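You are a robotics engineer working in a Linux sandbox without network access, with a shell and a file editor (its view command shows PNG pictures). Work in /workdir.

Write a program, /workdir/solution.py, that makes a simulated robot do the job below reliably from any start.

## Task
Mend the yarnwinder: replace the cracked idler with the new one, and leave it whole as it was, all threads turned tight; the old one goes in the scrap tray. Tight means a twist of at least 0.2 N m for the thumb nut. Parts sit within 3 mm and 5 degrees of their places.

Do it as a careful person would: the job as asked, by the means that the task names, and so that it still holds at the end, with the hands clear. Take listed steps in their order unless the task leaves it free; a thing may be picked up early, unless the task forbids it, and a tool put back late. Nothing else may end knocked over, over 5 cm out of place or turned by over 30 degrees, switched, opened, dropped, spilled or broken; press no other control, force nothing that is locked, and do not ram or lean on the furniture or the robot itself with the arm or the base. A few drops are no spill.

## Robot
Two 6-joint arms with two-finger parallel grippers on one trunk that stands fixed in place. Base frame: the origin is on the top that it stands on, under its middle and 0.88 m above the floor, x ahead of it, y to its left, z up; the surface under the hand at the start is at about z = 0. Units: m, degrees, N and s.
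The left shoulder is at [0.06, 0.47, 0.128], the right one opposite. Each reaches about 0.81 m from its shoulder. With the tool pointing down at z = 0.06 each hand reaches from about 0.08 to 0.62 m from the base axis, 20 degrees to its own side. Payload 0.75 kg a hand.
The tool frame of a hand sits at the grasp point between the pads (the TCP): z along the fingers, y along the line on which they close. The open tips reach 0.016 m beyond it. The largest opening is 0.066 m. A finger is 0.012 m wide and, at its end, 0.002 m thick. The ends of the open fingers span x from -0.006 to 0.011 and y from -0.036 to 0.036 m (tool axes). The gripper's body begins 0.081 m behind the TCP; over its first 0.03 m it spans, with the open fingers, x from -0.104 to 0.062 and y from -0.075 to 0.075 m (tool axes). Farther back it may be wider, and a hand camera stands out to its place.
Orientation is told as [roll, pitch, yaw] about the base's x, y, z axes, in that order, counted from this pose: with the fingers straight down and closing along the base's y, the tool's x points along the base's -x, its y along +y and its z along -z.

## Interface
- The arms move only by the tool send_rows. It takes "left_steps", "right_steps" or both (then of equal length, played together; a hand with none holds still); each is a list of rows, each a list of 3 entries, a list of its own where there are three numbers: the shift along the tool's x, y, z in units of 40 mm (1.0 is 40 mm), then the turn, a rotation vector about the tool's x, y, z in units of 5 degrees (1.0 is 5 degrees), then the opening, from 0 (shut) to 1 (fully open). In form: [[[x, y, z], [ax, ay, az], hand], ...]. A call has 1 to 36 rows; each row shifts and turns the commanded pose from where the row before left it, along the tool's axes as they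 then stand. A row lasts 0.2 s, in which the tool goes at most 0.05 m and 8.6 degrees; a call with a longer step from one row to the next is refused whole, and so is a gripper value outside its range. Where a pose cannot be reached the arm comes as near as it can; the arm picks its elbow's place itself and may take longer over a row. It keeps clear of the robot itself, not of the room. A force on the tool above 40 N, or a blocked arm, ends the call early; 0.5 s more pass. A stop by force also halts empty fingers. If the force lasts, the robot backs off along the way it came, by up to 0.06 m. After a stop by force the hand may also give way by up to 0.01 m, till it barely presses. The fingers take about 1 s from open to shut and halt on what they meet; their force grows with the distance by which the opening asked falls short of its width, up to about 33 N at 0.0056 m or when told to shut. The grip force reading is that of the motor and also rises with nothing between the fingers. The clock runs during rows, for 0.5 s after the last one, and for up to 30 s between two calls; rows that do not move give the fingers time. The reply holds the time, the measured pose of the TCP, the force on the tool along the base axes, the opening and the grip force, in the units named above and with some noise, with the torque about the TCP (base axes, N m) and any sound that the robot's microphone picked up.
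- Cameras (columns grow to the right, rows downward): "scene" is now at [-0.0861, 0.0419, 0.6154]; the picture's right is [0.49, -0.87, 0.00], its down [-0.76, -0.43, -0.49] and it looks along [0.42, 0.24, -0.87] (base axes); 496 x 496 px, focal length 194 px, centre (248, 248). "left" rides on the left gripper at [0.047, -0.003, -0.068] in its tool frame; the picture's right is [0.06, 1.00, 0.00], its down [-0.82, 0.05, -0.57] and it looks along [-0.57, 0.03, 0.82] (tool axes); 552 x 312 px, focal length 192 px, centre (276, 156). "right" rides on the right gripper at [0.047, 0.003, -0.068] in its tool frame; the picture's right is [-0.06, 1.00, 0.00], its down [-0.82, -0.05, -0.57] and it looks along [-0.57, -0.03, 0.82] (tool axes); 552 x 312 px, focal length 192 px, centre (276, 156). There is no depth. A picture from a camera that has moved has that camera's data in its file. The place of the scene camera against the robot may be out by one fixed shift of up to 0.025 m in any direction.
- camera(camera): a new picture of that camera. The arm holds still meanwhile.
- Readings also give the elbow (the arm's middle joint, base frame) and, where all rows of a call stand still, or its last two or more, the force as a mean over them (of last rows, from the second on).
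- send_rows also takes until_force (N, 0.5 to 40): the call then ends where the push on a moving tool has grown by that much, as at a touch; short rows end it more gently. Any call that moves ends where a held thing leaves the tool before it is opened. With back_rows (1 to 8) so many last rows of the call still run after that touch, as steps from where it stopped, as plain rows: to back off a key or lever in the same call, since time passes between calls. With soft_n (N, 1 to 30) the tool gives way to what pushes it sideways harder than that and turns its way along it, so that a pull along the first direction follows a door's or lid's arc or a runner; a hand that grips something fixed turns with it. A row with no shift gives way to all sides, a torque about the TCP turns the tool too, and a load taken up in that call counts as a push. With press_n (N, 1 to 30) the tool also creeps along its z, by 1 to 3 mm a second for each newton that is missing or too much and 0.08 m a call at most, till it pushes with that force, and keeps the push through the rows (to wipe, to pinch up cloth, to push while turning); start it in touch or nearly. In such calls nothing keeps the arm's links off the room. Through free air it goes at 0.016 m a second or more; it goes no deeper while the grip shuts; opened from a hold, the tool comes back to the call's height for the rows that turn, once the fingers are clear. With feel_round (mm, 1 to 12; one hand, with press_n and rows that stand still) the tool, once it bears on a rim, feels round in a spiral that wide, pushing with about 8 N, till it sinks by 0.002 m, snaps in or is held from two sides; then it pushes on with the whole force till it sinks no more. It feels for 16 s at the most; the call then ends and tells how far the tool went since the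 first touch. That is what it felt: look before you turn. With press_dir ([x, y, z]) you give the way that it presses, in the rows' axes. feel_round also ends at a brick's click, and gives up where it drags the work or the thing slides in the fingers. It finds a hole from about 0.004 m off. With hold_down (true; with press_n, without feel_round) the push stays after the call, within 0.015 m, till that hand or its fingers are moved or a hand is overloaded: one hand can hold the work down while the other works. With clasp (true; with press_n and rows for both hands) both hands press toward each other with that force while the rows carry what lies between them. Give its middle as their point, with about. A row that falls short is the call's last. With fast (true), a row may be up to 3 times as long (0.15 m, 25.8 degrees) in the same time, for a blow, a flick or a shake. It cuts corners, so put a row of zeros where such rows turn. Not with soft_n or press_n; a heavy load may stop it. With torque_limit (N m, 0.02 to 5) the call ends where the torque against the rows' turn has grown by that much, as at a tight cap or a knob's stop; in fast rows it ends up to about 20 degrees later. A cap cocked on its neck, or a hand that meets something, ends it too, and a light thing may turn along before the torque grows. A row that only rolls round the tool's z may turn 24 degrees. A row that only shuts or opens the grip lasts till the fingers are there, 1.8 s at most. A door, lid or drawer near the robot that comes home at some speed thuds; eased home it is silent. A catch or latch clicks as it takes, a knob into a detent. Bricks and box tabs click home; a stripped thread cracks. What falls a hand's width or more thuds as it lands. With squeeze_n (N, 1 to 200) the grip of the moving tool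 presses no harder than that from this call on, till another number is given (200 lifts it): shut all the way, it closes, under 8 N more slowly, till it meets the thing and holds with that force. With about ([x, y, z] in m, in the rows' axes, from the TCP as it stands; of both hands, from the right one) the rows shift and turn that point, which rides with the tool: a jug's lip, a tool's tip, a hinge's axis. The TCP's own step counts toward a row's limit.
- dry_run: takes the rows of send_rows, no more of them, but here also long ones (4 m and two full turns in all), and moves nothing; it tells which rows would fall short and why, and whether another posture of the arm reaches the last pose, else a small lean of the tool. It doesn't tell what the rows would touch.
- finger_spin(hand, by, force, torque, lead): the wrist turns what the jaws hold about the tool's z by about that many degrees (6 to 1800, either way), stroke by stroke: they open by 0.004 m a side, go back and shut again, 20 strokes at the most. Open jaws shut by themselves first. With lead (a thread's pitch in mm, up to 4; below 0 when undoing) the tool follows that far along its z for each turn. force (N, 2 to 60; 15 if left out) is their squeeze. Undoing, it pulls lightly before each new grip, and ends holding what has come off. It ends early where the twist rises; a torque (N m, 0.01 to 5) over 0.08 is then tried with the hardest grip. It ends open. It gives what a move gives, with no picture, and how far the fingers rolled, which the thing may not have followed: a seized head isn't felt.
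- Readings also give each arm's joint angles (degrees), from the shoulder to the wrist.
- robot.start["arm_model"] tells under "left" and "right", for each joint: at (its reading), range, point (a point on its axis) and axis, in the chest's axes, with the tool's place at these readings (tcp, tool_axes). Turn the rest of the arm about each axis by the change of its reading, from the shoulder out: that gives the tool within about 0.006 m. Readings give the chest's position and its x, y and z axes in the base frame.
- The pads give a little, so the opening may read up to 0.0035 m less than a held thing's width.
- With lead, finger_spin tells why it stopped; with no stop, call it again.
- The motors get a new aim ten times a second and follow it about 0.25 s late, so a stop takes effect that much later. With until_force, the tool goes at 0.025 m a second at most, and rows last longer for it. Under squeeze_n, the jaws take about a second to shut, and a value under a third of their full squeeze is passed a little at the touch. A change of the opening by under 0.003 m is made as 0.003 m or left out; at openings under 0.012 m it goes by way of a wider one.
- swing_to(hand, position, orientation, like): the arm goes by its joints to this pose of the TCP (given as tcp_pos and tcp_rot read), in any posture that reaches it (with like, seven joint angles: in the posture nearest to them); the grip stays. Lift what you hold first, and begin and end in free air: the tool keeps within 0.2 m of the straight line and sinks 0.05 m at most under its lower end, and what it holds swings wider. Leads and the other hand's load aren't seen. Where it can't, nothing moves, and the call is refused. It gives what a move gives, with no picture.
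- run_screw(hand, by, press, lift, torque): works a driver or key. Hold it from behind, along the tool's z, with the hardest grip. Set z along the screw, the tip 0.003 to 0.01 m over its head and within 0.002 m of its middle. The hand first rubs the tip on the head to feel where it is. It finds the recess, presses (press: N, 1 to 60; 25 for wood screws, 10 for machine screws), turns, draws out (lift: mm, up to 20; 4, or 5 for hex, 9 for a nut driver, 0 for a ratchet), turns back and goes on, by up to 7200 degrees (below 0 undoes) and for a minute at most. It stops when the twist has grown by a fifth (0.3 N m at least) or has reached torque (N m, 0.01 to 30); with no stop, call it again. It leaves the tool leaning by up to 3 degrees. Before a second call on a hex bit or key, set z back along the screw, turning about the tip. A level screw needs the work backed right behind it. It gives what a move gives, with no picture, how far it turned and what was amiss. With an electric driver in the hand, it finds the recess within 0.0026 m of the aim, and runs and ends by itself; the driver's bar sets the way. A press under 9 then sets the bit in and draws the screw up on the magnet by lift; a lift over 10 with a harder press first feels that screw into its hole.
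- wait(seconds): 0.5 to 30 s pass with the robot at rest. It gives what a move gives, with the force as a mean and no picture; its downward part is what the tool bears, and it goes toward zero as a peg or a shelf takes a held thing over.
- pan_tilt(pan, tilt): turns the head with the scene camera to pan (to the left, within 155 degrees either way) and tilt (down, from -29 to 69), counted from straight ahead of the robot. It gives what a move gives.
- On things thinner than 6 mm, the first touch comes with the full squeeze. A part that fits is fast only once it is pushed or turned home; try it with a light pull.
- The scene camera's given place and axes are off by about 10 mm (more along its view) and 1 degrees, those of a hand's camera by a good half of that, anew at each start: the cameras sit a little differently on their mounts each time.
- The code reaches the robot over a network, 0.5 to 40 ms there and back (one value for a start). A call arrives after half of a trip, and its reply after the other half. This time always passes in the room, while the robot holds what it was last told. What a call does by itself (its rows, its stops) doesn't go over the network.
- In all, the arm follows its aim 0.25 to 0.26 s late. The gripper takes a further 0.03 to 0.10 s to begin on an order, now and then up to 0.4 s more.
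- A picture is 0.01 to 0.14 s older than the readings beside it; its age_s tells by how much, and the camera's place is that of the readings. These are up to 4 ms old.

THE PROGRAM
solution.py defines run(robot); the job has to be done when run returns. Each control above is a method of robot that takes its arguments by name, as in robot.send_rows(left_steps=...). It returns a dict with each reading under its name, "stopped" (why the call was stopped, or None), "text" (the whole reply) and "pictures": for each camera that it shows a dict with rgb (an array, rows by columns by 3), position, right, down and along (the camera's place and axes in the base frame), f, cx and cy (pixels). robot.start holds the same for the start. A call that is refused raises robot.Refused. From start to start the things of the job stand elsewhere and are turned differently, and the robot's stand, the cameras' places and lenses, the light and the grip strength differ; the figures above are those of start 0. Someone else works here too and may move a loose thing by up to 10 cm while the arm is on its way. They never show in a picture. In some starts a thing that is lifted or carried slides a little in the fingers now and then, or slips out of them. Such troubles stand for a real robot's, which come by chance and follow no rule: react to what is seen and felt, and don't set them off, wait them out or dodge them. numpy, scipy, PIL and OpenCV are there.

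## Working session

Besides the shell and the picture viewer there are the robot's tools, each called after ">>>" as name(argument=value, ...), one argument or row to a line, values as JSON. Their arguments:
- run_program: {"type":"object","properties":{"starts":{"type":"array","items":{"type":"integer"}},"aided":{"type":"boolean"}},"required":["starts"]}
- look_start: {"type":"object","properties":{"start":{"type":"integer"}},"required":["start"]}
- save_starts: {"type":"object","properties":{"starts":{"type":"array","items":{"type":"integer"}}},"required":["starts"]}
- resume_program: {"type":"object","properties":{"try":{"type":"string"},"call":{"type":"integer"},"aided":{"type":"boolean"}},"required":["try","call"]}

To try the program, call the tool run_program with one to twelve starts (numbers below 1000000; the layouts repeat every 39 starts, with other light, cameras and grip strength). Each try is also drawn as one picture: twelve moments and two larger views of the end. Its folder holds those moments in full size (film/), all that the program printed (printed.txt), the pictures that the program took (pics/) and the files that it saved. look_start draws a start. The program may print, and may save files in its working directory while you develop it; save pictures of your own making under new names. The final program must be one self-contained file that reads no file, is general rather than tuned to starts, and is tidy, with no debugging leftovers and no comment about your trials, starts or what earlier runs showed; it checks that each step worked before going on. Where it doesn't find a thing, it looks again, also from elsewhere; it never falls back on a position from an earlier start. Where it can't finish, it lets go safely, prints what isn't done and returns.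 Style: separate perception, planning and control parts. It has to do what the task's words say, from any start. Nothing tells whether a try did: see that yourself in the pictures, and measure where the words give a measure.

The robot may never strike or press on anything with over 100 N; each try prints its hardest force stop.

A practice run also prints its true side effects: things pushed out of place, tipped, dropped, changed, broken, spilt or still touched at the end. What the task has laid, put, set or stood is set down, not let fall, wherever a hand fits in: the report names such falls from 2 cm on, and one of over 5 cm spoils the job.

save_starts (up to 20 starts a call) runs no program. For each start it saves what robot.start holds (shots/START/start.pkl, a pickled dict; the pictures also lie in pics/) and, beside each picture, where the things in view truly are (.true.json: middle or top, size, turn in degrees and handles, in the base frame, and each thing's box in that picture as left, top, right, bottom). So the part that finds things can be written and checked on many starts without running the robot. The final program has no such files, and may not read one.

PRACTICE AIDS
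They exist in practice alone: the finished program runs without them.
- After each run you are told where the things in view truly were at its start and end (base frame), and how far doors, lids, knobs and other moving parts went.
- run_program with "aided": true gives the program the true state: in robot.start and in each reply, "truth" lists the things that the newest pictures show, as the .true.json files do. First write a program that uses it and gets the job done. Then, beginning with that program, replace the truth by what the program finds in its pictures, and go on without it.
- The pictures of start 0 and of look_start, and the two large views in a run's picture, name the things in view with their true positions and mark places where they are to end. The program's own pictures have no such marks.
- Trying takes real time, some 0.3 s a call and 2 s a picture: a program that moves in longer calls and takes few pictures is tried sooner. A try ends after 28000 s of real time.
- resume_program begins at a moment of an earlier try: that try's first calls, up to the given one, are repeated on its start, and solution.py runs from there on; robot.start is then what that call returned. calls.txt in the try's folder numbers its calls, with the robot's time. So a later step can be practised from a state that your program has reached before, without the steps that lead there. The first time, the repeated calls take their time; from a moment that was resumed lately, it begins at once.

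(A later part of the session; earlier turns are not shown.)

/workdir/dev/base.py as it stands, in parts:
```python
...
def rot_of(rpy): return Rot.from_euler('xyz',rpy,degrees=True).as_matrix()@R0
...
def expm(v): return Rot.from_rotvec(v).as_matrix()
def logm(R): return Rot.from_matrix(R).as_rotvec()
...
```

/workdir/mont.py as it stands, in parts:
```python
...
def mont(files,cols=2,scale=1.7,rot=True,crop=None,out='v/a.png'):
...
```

View /workdir/v/a.png

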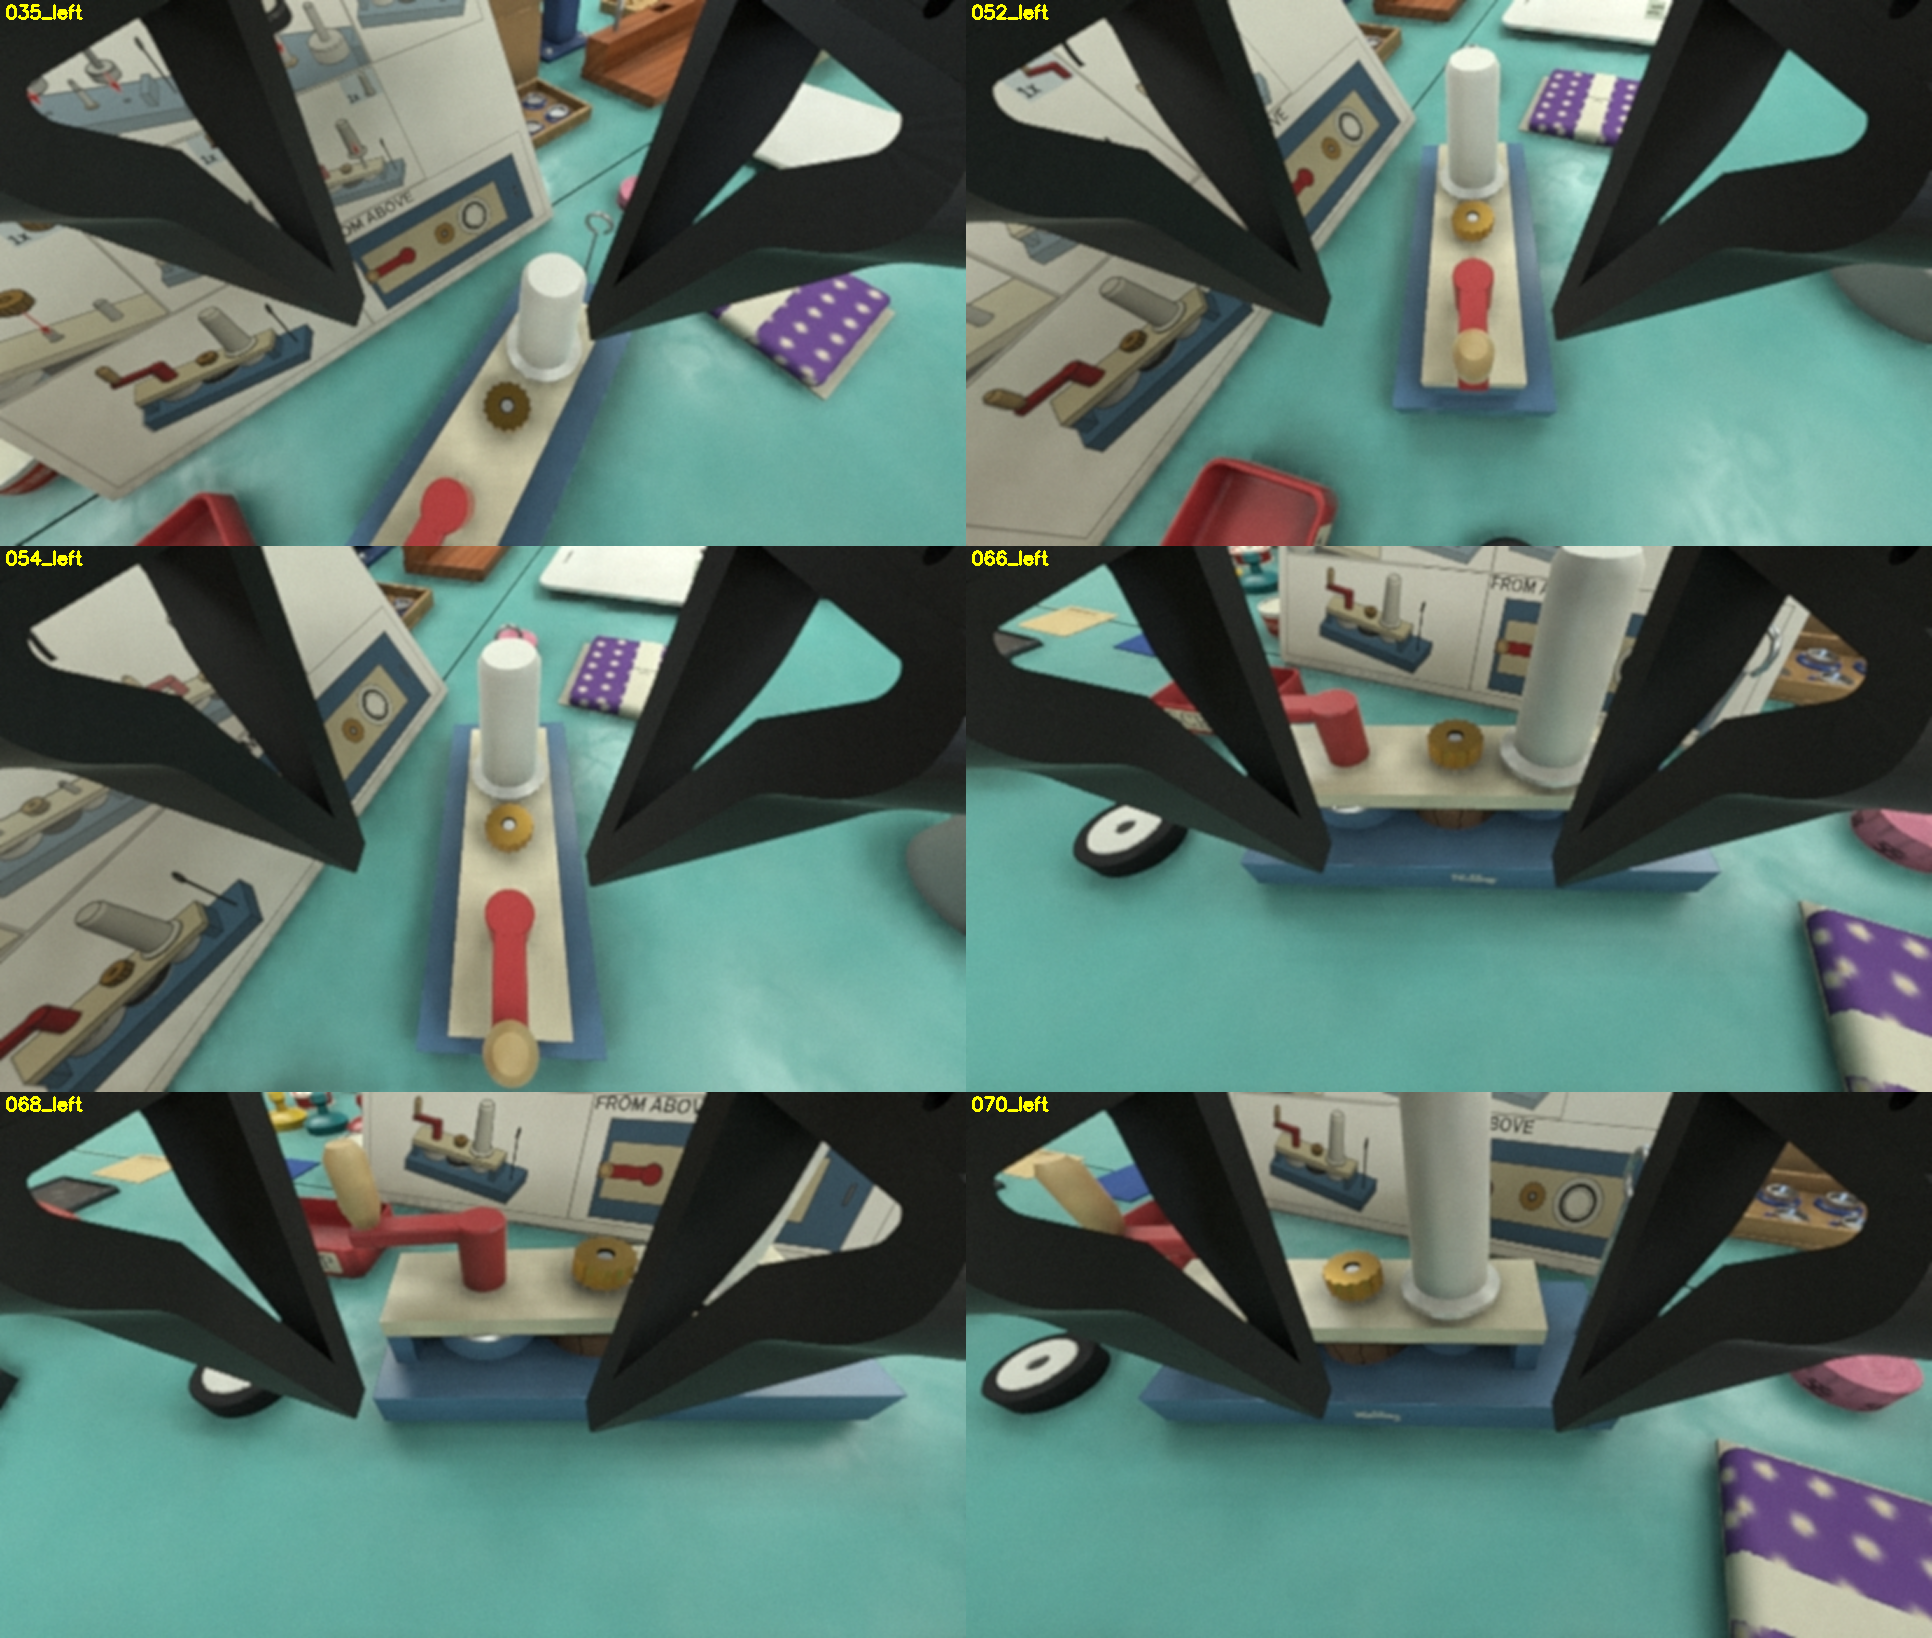

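```bash
cd /workdir && cat > dev/vis0.py <<'E'
import numpy as np, cv2
from scipy.spatial import ConvexHull
from base import *
def frame(R=np.eye(3),p=(0,0,0)):
    T=np.eye(4);T[:3,:3]=R;T[:3,3]=p;return T
def flat(x,y,z=0,yaw=0): return frame(expm([0,0,yaw]),(x,y,z))
def inv(T): return frame(T[:3,:3].T,-T[:3,:3].T@T[:3,3])
def app(T,P): return np.asarray(P)@T[:3,:3].T+T[:3,3]
def nudge(T,d): return T@frame(expm(d[3:]),d[:3])
def diff(A,B):
    D=inv(A)@B;return np.r_[D[:3,3],logm(D[:3,:3])]
class Hull:
    def __init__(s,V,lines,side,top=None):
        s.V=np.array(V,float)/1000;s.lines=lines;s.side=side;s.top=top or side;s._pl=None
    @property
    def planes(s):
        if s._pl is None: s._pl=np.unique(ConvexHull(s.V).equations.round(9),axis=0)
        return s._pl
    def hit(s,o,D):
        pl=s.planes;den=D@pl[:,:3].T;num=-(pl[:,:3]@o+pl[:,3])
        t=num/np.where(np.abs(den)<1e-12,1e-12,den)
        tin=np.where(den<0,t,-np.inf);k=tin.argmax(1);near=tin.max(1);far=np.where(den>=0,t,np.inf).min(1)
        return np.where((near<far)&(near>0),near,np.inf),pl[k,2]>0.7
    def samples(s,eye,step):
        out=[]
        for k,(i,j) in enumerate(s.lines):
            n=max(1,int(np.linalg.norm(s.V[i]-s.V[j])/step));out+=[(k,(m+.5)/n) for m in range(n)]
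        return np.array(out).reshape(-1,2)
    def points(s,S):
        if not len(S): return np.zeros((0,3)),np.zeros((0,3))
        L=np.array(s.lines)[S[:,0].astype(int)];a,b=s.V[L[:,0]],s.V[L[:,1]]
        return a+(b-a)*S[:,1:],b-a
def Box(x,y,z,side,top=None,edges=True):
    V=[(a,b,c) for a in x for b in y for c in z]
    return Hull(V,[(i,i|k) for i in range(8) for k in (1,2,4) if not i&k] if edges else [],side,top)
class Round:
    def __init__(s,x,z,r,side,top=None,edges=(0,1,2),y=0):
        s.c=np.array([x,y])/1000;s.z=np.array(z)/1000;s.r=np.broadcast_to(np.array(r)/1000,2);s.side=side;s.top=top or side;s.edges=edges
    def hit(s,o,D):
        k=(s.r[1]-s.r[0])/(s.z[1]-s.z[0]);q=o[:2]-s.c;r=s.r[0]+k*(o[2]-s.z[0])
        a=(D[:,:2]**2).sum(1)-(k*D[:,2])**2;b=D[:,:2]@q-r*k*D[:,2];c=q@q-r*r
        with np.errstate(all='ignore'):
            t=(-b-np.sqrt(b*b-a*c))/a;z=o[2]+t*D[:,2]
            t=np.where((z>=s.z[0])&(z<=s.z[1])&(t>0),t,np.inf)
            e=int(o[2]>s.z[1]);tc=(s.z[e]-o[2])/D[:,2]
            tc=np.where((np.linalg.norm(q+tc[:,None]*D[:,:2],axis=1)<s.r[e])&(tc>0),tc,np.inf)
        return np.minimum(t,tc),tc<t
    def samples(s,eye,step):
        out=[]
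        for e in (0,1):
            if e in s.edges:
                n=max(10,int(2*np.pi*s.r[e]/step));out+=[(0,2*np.pi*m/n,e) for m in range(n)]
        q=eye[:2]-s.c;r=s.r[0]+(s.r[1]-s.r[0])/(s.z[1]-s.z[0])*(eye[2]-s.z[0]);d=np.linalg.norm(q)
        if 2 in s.edges and d>abs(r):
            n=max(1,int((s.z[1]-s.z[0])/step))
            out+=[(1,np.arctan2(q[1],q[0])+g*np.arccos(r/d),(m+.5)/n) for g in(-1,1) for m in range(n)]
        return np.array(out).reshape(-1,3)
    def points(s,S):
        k,a,h=S.T;r=s.r[0]+h*(s.r[1]-s.r[0]);c,n=np.cos(a),np.sin(a);dr=s.r[1]-s.r[0]
        P=np.c_[s.c[0]+r*c,s.c[1]+r*n,s.z[0]+h*(s.z[1]-s.z[0])]
        return P,np.where(k[:,None]>0,np.c_[dr*c,dr*n,0*c+s.z[1]-s.z[0]],np.c_[-n,c,0*c])
class Pic:
    def __init__(s,p):
        s.img=p['rgb'].astype(np.float32);s.f=p['f'];s.c=np.array([p['cx'],p['cy']])-.5
        s.T=frame(Rot.from_matrix(np.array([p['right'],p['down'],p['along']]).T).as_matrix(),p['position'])
    def px(s,P): return s.f*P[...,:2]/P[...,2:]+s.c
    def rays(s,uv): return np.c_[(uv-s.c)/s.f,np.ones(len(uv))]
    def at(s,uv):
        return cv2.remap(s.img,uv.astype(np.float32),None,cv2.INTER_LINEAR,borderMode=cv2.BORDER_REPLICATE)
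def cast(bodies,D):
    best=np.full(len(D),np.inf);lab=np.full(len(D),'table',dtype=object)
    for T,solids in bodies:
        o=inv(T)[:3,3];d=D@T[:3,:3]
        for s in solids:
            t,top=s.hit(o,d);m=t<best;best[m]=t[m];lab[m]=np.where(top[m],s.top,s.side)
    return best,lab
def outline(pic,bodies,which,step=0.003):
    """visible edge samples of bodies[which]"""
    out=[]
    for b in which:
        T,solids=bodies[b];eye=inv(T)[:3,3]
        for k,s in enumerate(solids):
            S=s.samples(eye,step)
            if len(S):
                P,Tn=s.points(S);out.append((np.full(len(S),b),np.full(len(S),k),np.pad(S,((0,0),(0,3-S.shape[1]))),app(T,P),Tn@T[:3,:3].T))
    B,K,S,P,Tn=[np.concatenate(x) for x in zip(*out)]
    m=P[:,2]>0.015;uv=pic.px(P);m&=(uv>4).all(1)&(uv<np.array(pic.img.shape[1::-1])-5).all(1)
    B,K,S,P,Tn,uv=[x[m] for x in (B,K,S,P,Tn,uv)]
    t=Tn[:,:2]*P[:,2:]-P[:,:2]*Tn[:,2:];t/=np.linalg.norm(t,axis=1)[:,None]+1e-12;n=np.c_[-t[:,1],t[:,0]]
    offs=[0,-.7,.7,-2.5,2.5]
    d,lab=cast(bodies,pic.rays(np.concatenate([uv+o*n for o in offs])));d=d.reshape(5,-1);lab=lab.reshape(5,-1)
    m=(d[0]>P[:,2]-0.002)&(lab[1]!=lab[2])&(lab[1]==lab[3])&(lab[2]==lab[4])
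    return dict(B=B[m],K=K[m],S=S[m],P=P[m],uv=uv[m],n=n[m],a=lab[1][m],b=lab[2][m])
def draw(pic,bodies,scale=3,e=None,step=0.001):
    im=cv2.resize(np.clip(pic.img,0,255).astype(np.uint8)[:,:,::-1],None,fx=scale,fy=scale,interpolation=cv2.INTER_CUBIC)
    for T,solids in bodies:
        eye=inv(T)[:3,3]
        for s in solids:
            S=s.samples(eye,step)
            if not len(S): continue
            P=app(T,s.points(S)[0]);P=P[P[:,2]>0.01];d,_=cast(bodies,P/P[:,2:]);P=P[d>P[:,2]-0.002]
            for u in (pic.px(P)+.5)*scale:
                if 0<=u[0]<im.shape[1] and 0<=u[1]<im.shape[0]: im[int(u[1]),int(u[0])]=(255,0,255)
    if e is not None:
        for u,w in zip((e['q']+.5)*scale,e['w']):
            if w>0.2: cv2.circle(im,(int(u[0]),int(u[1])),1,(0,255,255),-1)
    return im
COL={'table':(95,165,152),'base':(75,115,150),'base side':(58,108,128),'cover':(200,195,170),'cover side':(140,160,135),'cone':(190,195,192),'cone top':(215,218,212),
 'red':(190,65,72),'red side':(165,55,60),'knob':(195,165,115),'nut':(135,105,40),'finger':(28,30,28),'dark':(30,30,30),'white':(205,207,200),'old':(75,55,40),'wheel':(75,125,150),'steel':(140,145,140),'flange':(190,190,190)}
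def feat(c):
    l=np.log(c+12);return np.stack([(l[...,0]-l[...,1])/.22,(l[...,2]-l[...,1])/.16,l.mean(-1)/.4],-1)
def search(pic,e,reach,gain=1):
    N=len(e['uv']);s=np.arange(-reach-3,reach+3.01,.5);n=e['n'];t=np.c_[n[:,1],-n[:,0]]
    g=e['uv'][:,None]+s[None,:,None]*n[:,None]
    prof=sum(pic.at(g+k*t[:,None]) for k in(-1,0,1))/3
    ca=np.array([COL[x] for x in e['a']],float)*gain;cb=np.array([COL[x] for x in e['b']],float)*gain
    A,Bc=prof[:,1:-9],prof[:,9:-1];sc=s[5:-5]
    d=Bc-A;d/=np.linalg.norm(d,axis=-1,keepdims=True)+1e-6
    G=lambda k:((prof[:,7+k:prof.shape[1]-3+k]-prof[:,3+k:prof.shape[1]-7+k])*d).sum(-1)
    g0,gm,gp=G(0),G(-1),G(1)
    fa,fb,ea,eb=feat(A),feat(Bc),feat(ca)[:,None],feat(cb)[:,None]
    match=1/(1+((fa-ea)**2).sum(-1)/2)/(1+((fb-eb)**2).sum(-1)/2)
    along=((fb-fa)*(eb-ea)).sum(-1)/(np.linalg.norm(fb-fa,axis=-1)*np.linalg.norm(eb-ea,axis=-1)+1e-9)
    score=np.where((g0>=gm)&(g0>gp)&(along>.3),g0/(g0+15)*match*along*np.exp(-.5*(sc/reach)**2),0)
    k=score.argmax(1);i=np.arange(N)
    off=sc[k]+.25*(gm-gp)[i,k]/np.minimum((gm+gp-2*g0)[i,k],-1e-6)
    w=(score[i,k]>.04)*g0[i,k]**2/(g0[i,k]**2+20**2)*np.minimum(1,match[i,k]*4)
    off=np.where(w>0,off,0)
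    e=dict(e,off=off,w=w,q=e['uv']+off[:,None]*n,ca=A[i,k],cb=Bc[i,k])
    return e
def fit(pic,bodies,move,use=None,reaches=(12,8,5,3,2,2),sig=(.02,.02,.02,.1,.1,.1),gain=1):
    """moves bodies[move] rigidly, about the frame of the first"""
    bodies=list(bodies);T0=bodies[move[0]][0];rel=[inv(T0)@bodies[m][0] for m in move];T=T0
    for reach in reaches:
        e=search(pic,outline(pic,bodies,use or move),reach,gain);Pl=app(inv(T),e['P'])
        for it in range(4):
            P=app(T,Pl);r=((e['q']-pic.px(P))*e['n']).sum(1)
            g=np.c_[e['n'],-(e['n']*P[:,:2]).sum(1)/P[:,2]]*pic.f/P[:,2:]@T[:3,:3]
            J=np.c_[g,np.cross(Pl,g)];c=max(.4,reach/(3+it));w=e['w']/(1+(r/c)**2)**2/.5**2
            W=np.diag(1/np.square(sig));H=J.T@(J*w[:,None])+W
            T=nudge(T,np.linalg.solve(H,J.T@(w*r)-W@diff(T0,T)))
        for m,R in zip(move,rel): bodies[m]=(T@R,bodies[m][1])
    e['r']=r;e['H']=H
    return bodies,e
E
cat > dev/model0.py <<'E'
from vis0 import *
PAR=dict(bx0=-109.5,bx1=130.5,by=48,bh=22,cx0=-101.5,cx1=90.5,cy=27,cz0=46,cz1=55,xd=-55,xs=46.5,
 hr=10,hz=86,az=79,ay=7,kx=-103,kr=8.5,fr=23.5,fz=61,fz2=65,r0=19,r1=15,zt=137,r2=13,nr=13.5,nz0=59,nz1=69,p0=-98,p1=-90,p2=79,p3=87,py=24)
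def model(p=PAR):
    globals().update(p)
    return dict(
    base=[Box((bx0,bx1),(-by,by),(0,bh),'base side','base'),Box((p0,p1),(-py,py),(bh,cz0),'base side','base'),Box((p2,p3),(-py,py),(bh,cz0),'base side','base'),
       Round(xd,(25,42),27,'wheel','steel',()),Round(xs,(25,42),19,'wheel','steel',()),Round(0,(27,43),27,'old','old',())],
    cover=[Box((cx0,cx1),(-cy,cy),(cz0,cz1),'cover side','cover')],
    crank=[Round(xd,(56,hz),hr,'red side','red'),Box((kx-8,xd),(-ay,ay),(az,hz),'red side','red'),Round(kx,(hz,115),kr,'knob',None,(2,))],
    cone=[Round(xs,(57,fz),fr,'cone'),Round(xs,(fz,fz2),(fr,r0),'cone',None,()),Round(xs,(fz2,zt),(r0,r1),'cone'),Round(xs,(zt,141),(r1,r2),'cone','cone top',(1,))],
    nut=[Round(0,(55,nz0),9,'nut',None,()),Round(0,(nz0,nz1),nr,'nut')])
def truepose(t): return flat(t['centre'][0],t['centre'][1],0,np.radians(t['yaw']))
def pics(run,cam='left'):
    import glob
    log=pickle.load(open(glob.glob(f'/workdir/runs/{run}*')[0]+'/log.pkl','rb'));out=[];last=None
    for i,(n,kw,r) in enumerate(log):
        if 'clock' in r: last=r
        if cam in r.get('pictures',{}):
            p=Pic(r['pictures'][cam]);p.r=last;p.truth=r.get('truth');p.i=i;out.append(p)
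    return out,log
E
cat > t1.py <<'E'
import sys;sys.path.insert(0,'dev')
from model0 import *
from mont import mont
P,log=pics('006')
T={t['name']:t for t in log[0][2]['truth']};W=truepose(T['thumb nut'])
M=model();ims=[];res=[]
for p in P[8:]:
    C=inv(p.T)@W
    b=[(C,M[k]) for k in M]
    t=time.time();b,e=fit(p,b,[0,1,2,3,4])
    cam=W@inv(b[0][0]);d=diff(p.T,cam)
    print(p.i,len(e['w']),round(e['w'].sum()),np.round(np.median(np.abs(e['r'][e['w']>.2])),2),np.round((cam[:3,3]-p.T[:3,3])*1000,1),np.round(np.degrees(p.T[:3,:3]@d[3:]),2),round(time.time()-t,2))
    ims.append(draw(p,b,4,None))
mont([ims[8][100:1000,600:1600],ims[14][100:1000,600:1600],ims[15][300:1200,400:1400],ims[16][300:1200,600:1600]],2,0.9,True)
p=P[0];R=rot_of(p.r['left_tcp_rot']);print(inv(frame(R,p.r['left_tcp_pos']))@p.T)
E
python3 t1.py
```

```text
28 404 269 0.29 [-0.3  1.  -0.8] [ 3.51 -2.12 -0.33] 0.12
30 409 254 0.23 [ 1.6 -1.1 -3. ] [ 3.54 -1.77 -0.45] 0.1
32 447 315 0.2 [-1.4 -2.1  1. ] [ 4.43 -2.63 -0.35] 0.1
34 408 267 0.28 [ 3.6 -2.7 -2.7] [ 3.51 -1.47 -0.29] 0.1
36 524 49 0.73 [ 17.  -12.    4.3] [ 5.51  3.35 -2.07] 0.1
38 470 306 0.31 [-1.5 -0.   0.4] [ 3.44 -2.36 -0.08] 0.1
40 368 236 0.28 [-0.7  1.5 -1.5] [ 3.81 -2.05 -0.76] 0.08
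42 486 319 0.3 [ 0.9 -0.6  0.5] [ 4.19 -1.96 -0.77] 0.11
44 557 352 0.34 [0.9 1.  2. ] [ 4.19 -1.84 -1.12] 0.12
46 504 334 0.26 [0.6 0.7 0.6] [ 4.02 -1.97 -1.07] 0.11
48 512 324 0.27 [1.4 0.2 0.3] [ 4.   -1.78 -0.94] 0.11
50 547 331 0.33 [1.4 0.1 0.8] [ 3.9  -2.31 -0.77] 0.12
52 506 311 0.27 [-1.4 -1.2  2.4] [ 4.52 -1.97 -0.85] 0.12
54 651 308 0.35 [ 5.2 -0.4 -1.9] [ 2.72 -2.01 -0.99] 0.14
56 650 239 0.84 [ 1.7 -0.5 -4.4] [ 2.99 -2.5  -1.67] 0.15
58 633 229 0.44 [ 1.9  3.6 -2.7] [ 2.21 -2.49 -2.83] 0.14
60 651 159 0.74 [ 5.7 -3.  -0.7] [ 2.07 -0.98  0.05] 0.13
62 659 287 0.34 [ 4.7  0.5 -1.4] [ 2.21 -1.82 -0.76] 0.15
64 298 181 0.16 [-0.4 -1.2 -0.5] [ 3.84 -1.96 -0.15] 0.08
[[ 0.0599 -0.817  -0.5735  0.0467]
 [ 0.9982  0.0491  0.0343 -0.0032]
 [ 0.0002 -0.5745  0.8185 -0.0687]
 [ 0.      0.      0.      1.    ]]
```

View /workdir/v/a.png

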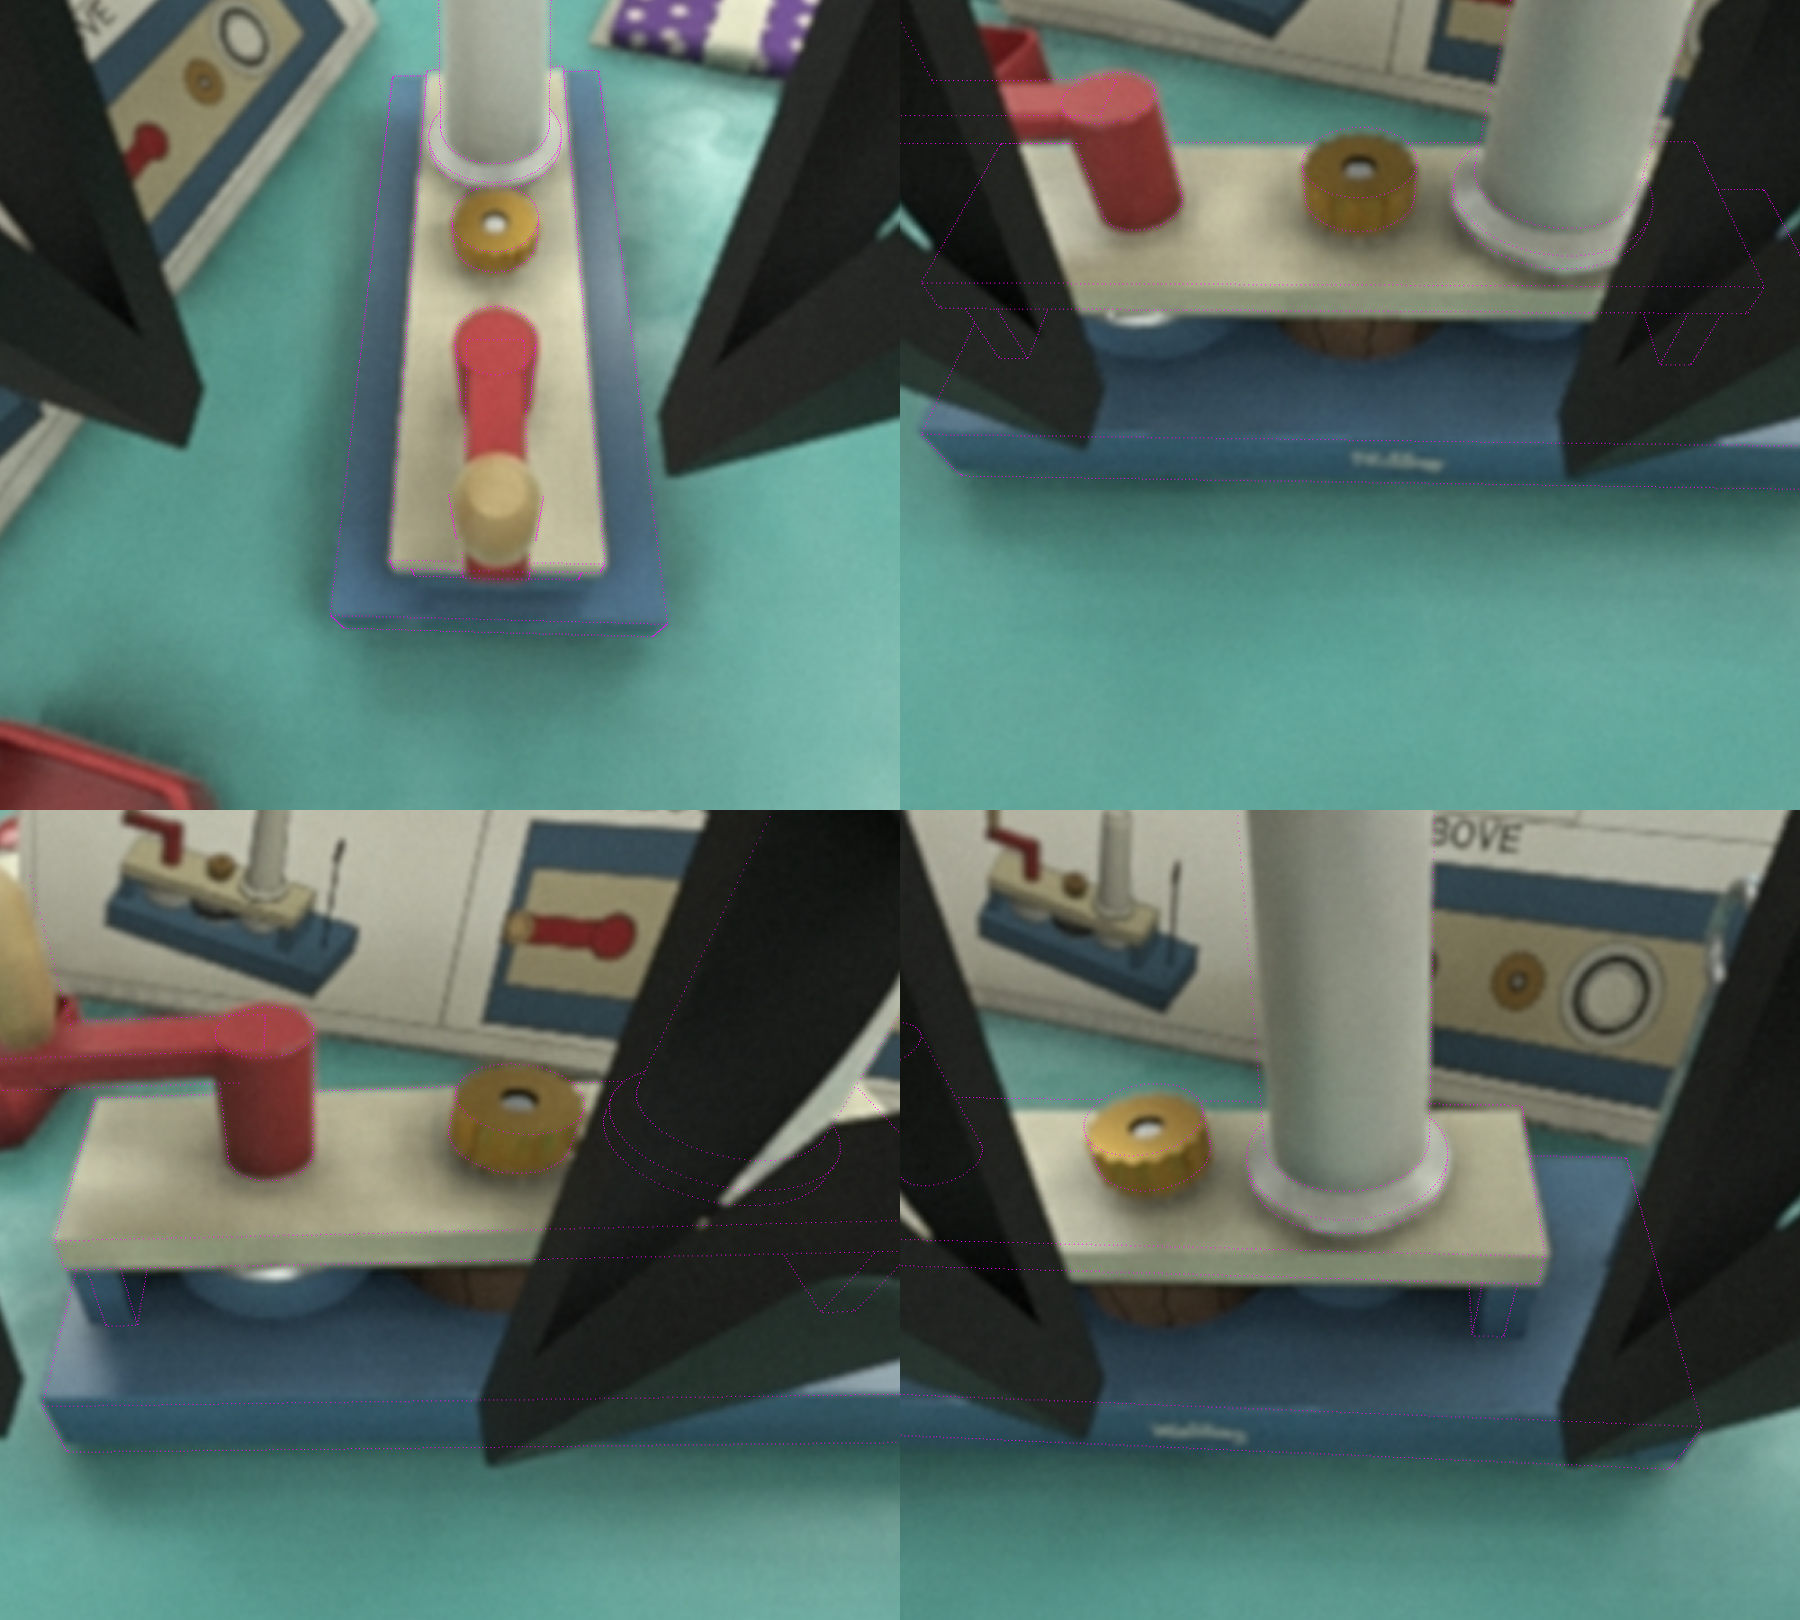

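```bash
cd /workdir && cat > t2.py <<'E'
import sys;sys.path.insert(0,'dev')
from model0 import *
from mont import mont
from scipy.optimize import least_squares
P,log=pics('006')
P=P[1:8]
X=inv(frame(rot_of(P[0].r['left_tcp_rot']),P[0].r['left_tcp_pos']))@P[0].T
print([p.r['left_width'] for p in P])
# contour polygons of the dark region
for p in P[:6]:
    g=cv2.resize(p.img[:,:,1],None,fx=4,fy=4,interpolation=cv2.INTER_CUBIC)
    m=(g<95).astype(np.uint8)
    m[:400]=0
    cs,h=cv2.findContours(m,cv2.RETR_CCOMP,cv2.CHAIN_APPROX_NONE)
    print('--',p.r['left_width'])
    for c in cs:
        if cv2.contourArea(c)>3000:
            a=(cv2.approxPolyDP(c,4,True)[:,0]+.5)/4-.5
            print(' '.join('%.0f,%.0f'%tuple(x) for x in a if x[0]<420))
im=(255*(P[0].img/255)**.5).astype(np.uint8)[:,:,::-1]
im2=(255*(P[3].img/255)**.5).astype(np.uint8)[:,:,::-1]
mont([im[100:],im2[100:]],1,3.3,False)
E
python3 t2.py
```

```text
[0.0659, 0.053, 0.0402, 0.0261, 0.0129, 0.0, 0.0659]
-- 0.0659
214,118 211,117 42,162 -0,159 -0,311 149,311 158,288 161,285 161,282 164,284 166,280 164,274 165,268 216,135
154,186 111,234 90,232 65,235 48,243 45,247 47,250 46,252 37,246 38,236 43,230 50,225 118,213 148,188
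347,126 343,143 399,301 401,311 409,100 409,107 406,108 406,112 407,113 406,114 408,117 407,122 404,122 406,124 400,132 402,135 400,136 401,140 384,136 350,125


393,182 419,211 403,196
-- 0.053
227,119 220,119 74,163 64,164 23,159 -0,159 -0,311 169,311 229,136
148,215 127,240 124,240 99,233 92,234 88,232 90,227 96,225 145,214
335,125 331,143 382,311 414,100 414,117 411,124 414,127 412,132 413,136 410,141 411,143 408,143 408,145 411,147 409,149 337,125

384,190 407,210 418,223 384,193
-- 0.0402
241,119 233,120 101,164 44,160 21,163 -0,171 -0,311 191,311 242,137
163,220 145,245 142,245 139,241 134,239 126,238 127,233 132,228 161,219
322,124 319,142 363,311 404,100 403,103 401,101 400,102 402,103 399,107 402,110 398,113 402,117 399,118 401,121 399,122 400,124 397,127 400,130 398,133 396,133 396,140 398,140 398,144 396,144 396,147 398,148 396,151 327,124
382,209 396,224 419,273 412,257
-- 0.0261
255,120 252,120 132,166 84,162 60,167 42,177 32,185 20,198 13,209 6,225 4,238 5,248 7,257 12,265 2,274 -0,274 -0,311 214,311 255,138
308,124 305,141 342,311 412,100 412,104 414,108 412,109 410,116 411,117 411,122 408,123 409,125 411,125 409,131 409,132 412,132 410,137 411,140 409,139 408,141 410,145 409,155 411,156 412,162 414,162 413,160 415,160 415,164 417,167 395,159 312,123
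375,225 408,236 416,243 419,250 419,259 401,279 399,279 389,253 374,227
-- 0.0129
268,120 257,123 161,167 120,164 104,168 89,177 76,190 65,206 57,225 53,242 39,251 30,257 25,264 21,266 20,270 18,269 18,270 11,274 9,276 10,277 7,277 8,280 5,284 2,283 2,285 -0,285 -0,302 8,301 25,302 25,305 20,311 235,311 268,138
295,123 293,141 321,311 406,100 403,106 406,108 405,111 406,113 402,112 404,115 401,117 404,118 403,121 398,125 398,132 400,134 397,135 397,138 401,140 398,142 400,146 402,144 401,149 405,156 407,156 406,160 407,165 410,165 409,167 411,170 409,171 409,173 411,173 410,174 403,173 298,122
361,231 374,236 379,243 381,257 376,264 361,233
-- 0.0
408,100 409,102 407,102 407,110 405,112 405,117 403,118 405,119 402,123 404,126 400,126 399,128 402,128 402,135 404,136 403,138 405,138 403,143 405,142 406,144 403,145 403,147 403,146 407,145 407,149 408,150 408,148 410,149 411,155 415,155 414,158 413,156 411,157 415,159 415,161 416,160 417,162 412,165 417,165 417,169 419,169 417,171 418,174 395,177 382,176 284,121 280,121 193,168 163,166 149,171 138,181 126,198 118,216 112,238 78,236 51,244 39,252 30,260 29,263 24,265 22,270 21,270 19,273 16,273 16,276 13,276 13,274 11,278 3,283 3,285 2,283 -0,284 -0,303 14,302 30,303 62,309 64,311 259,311 277,176 280,162 282,168 298,311
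```

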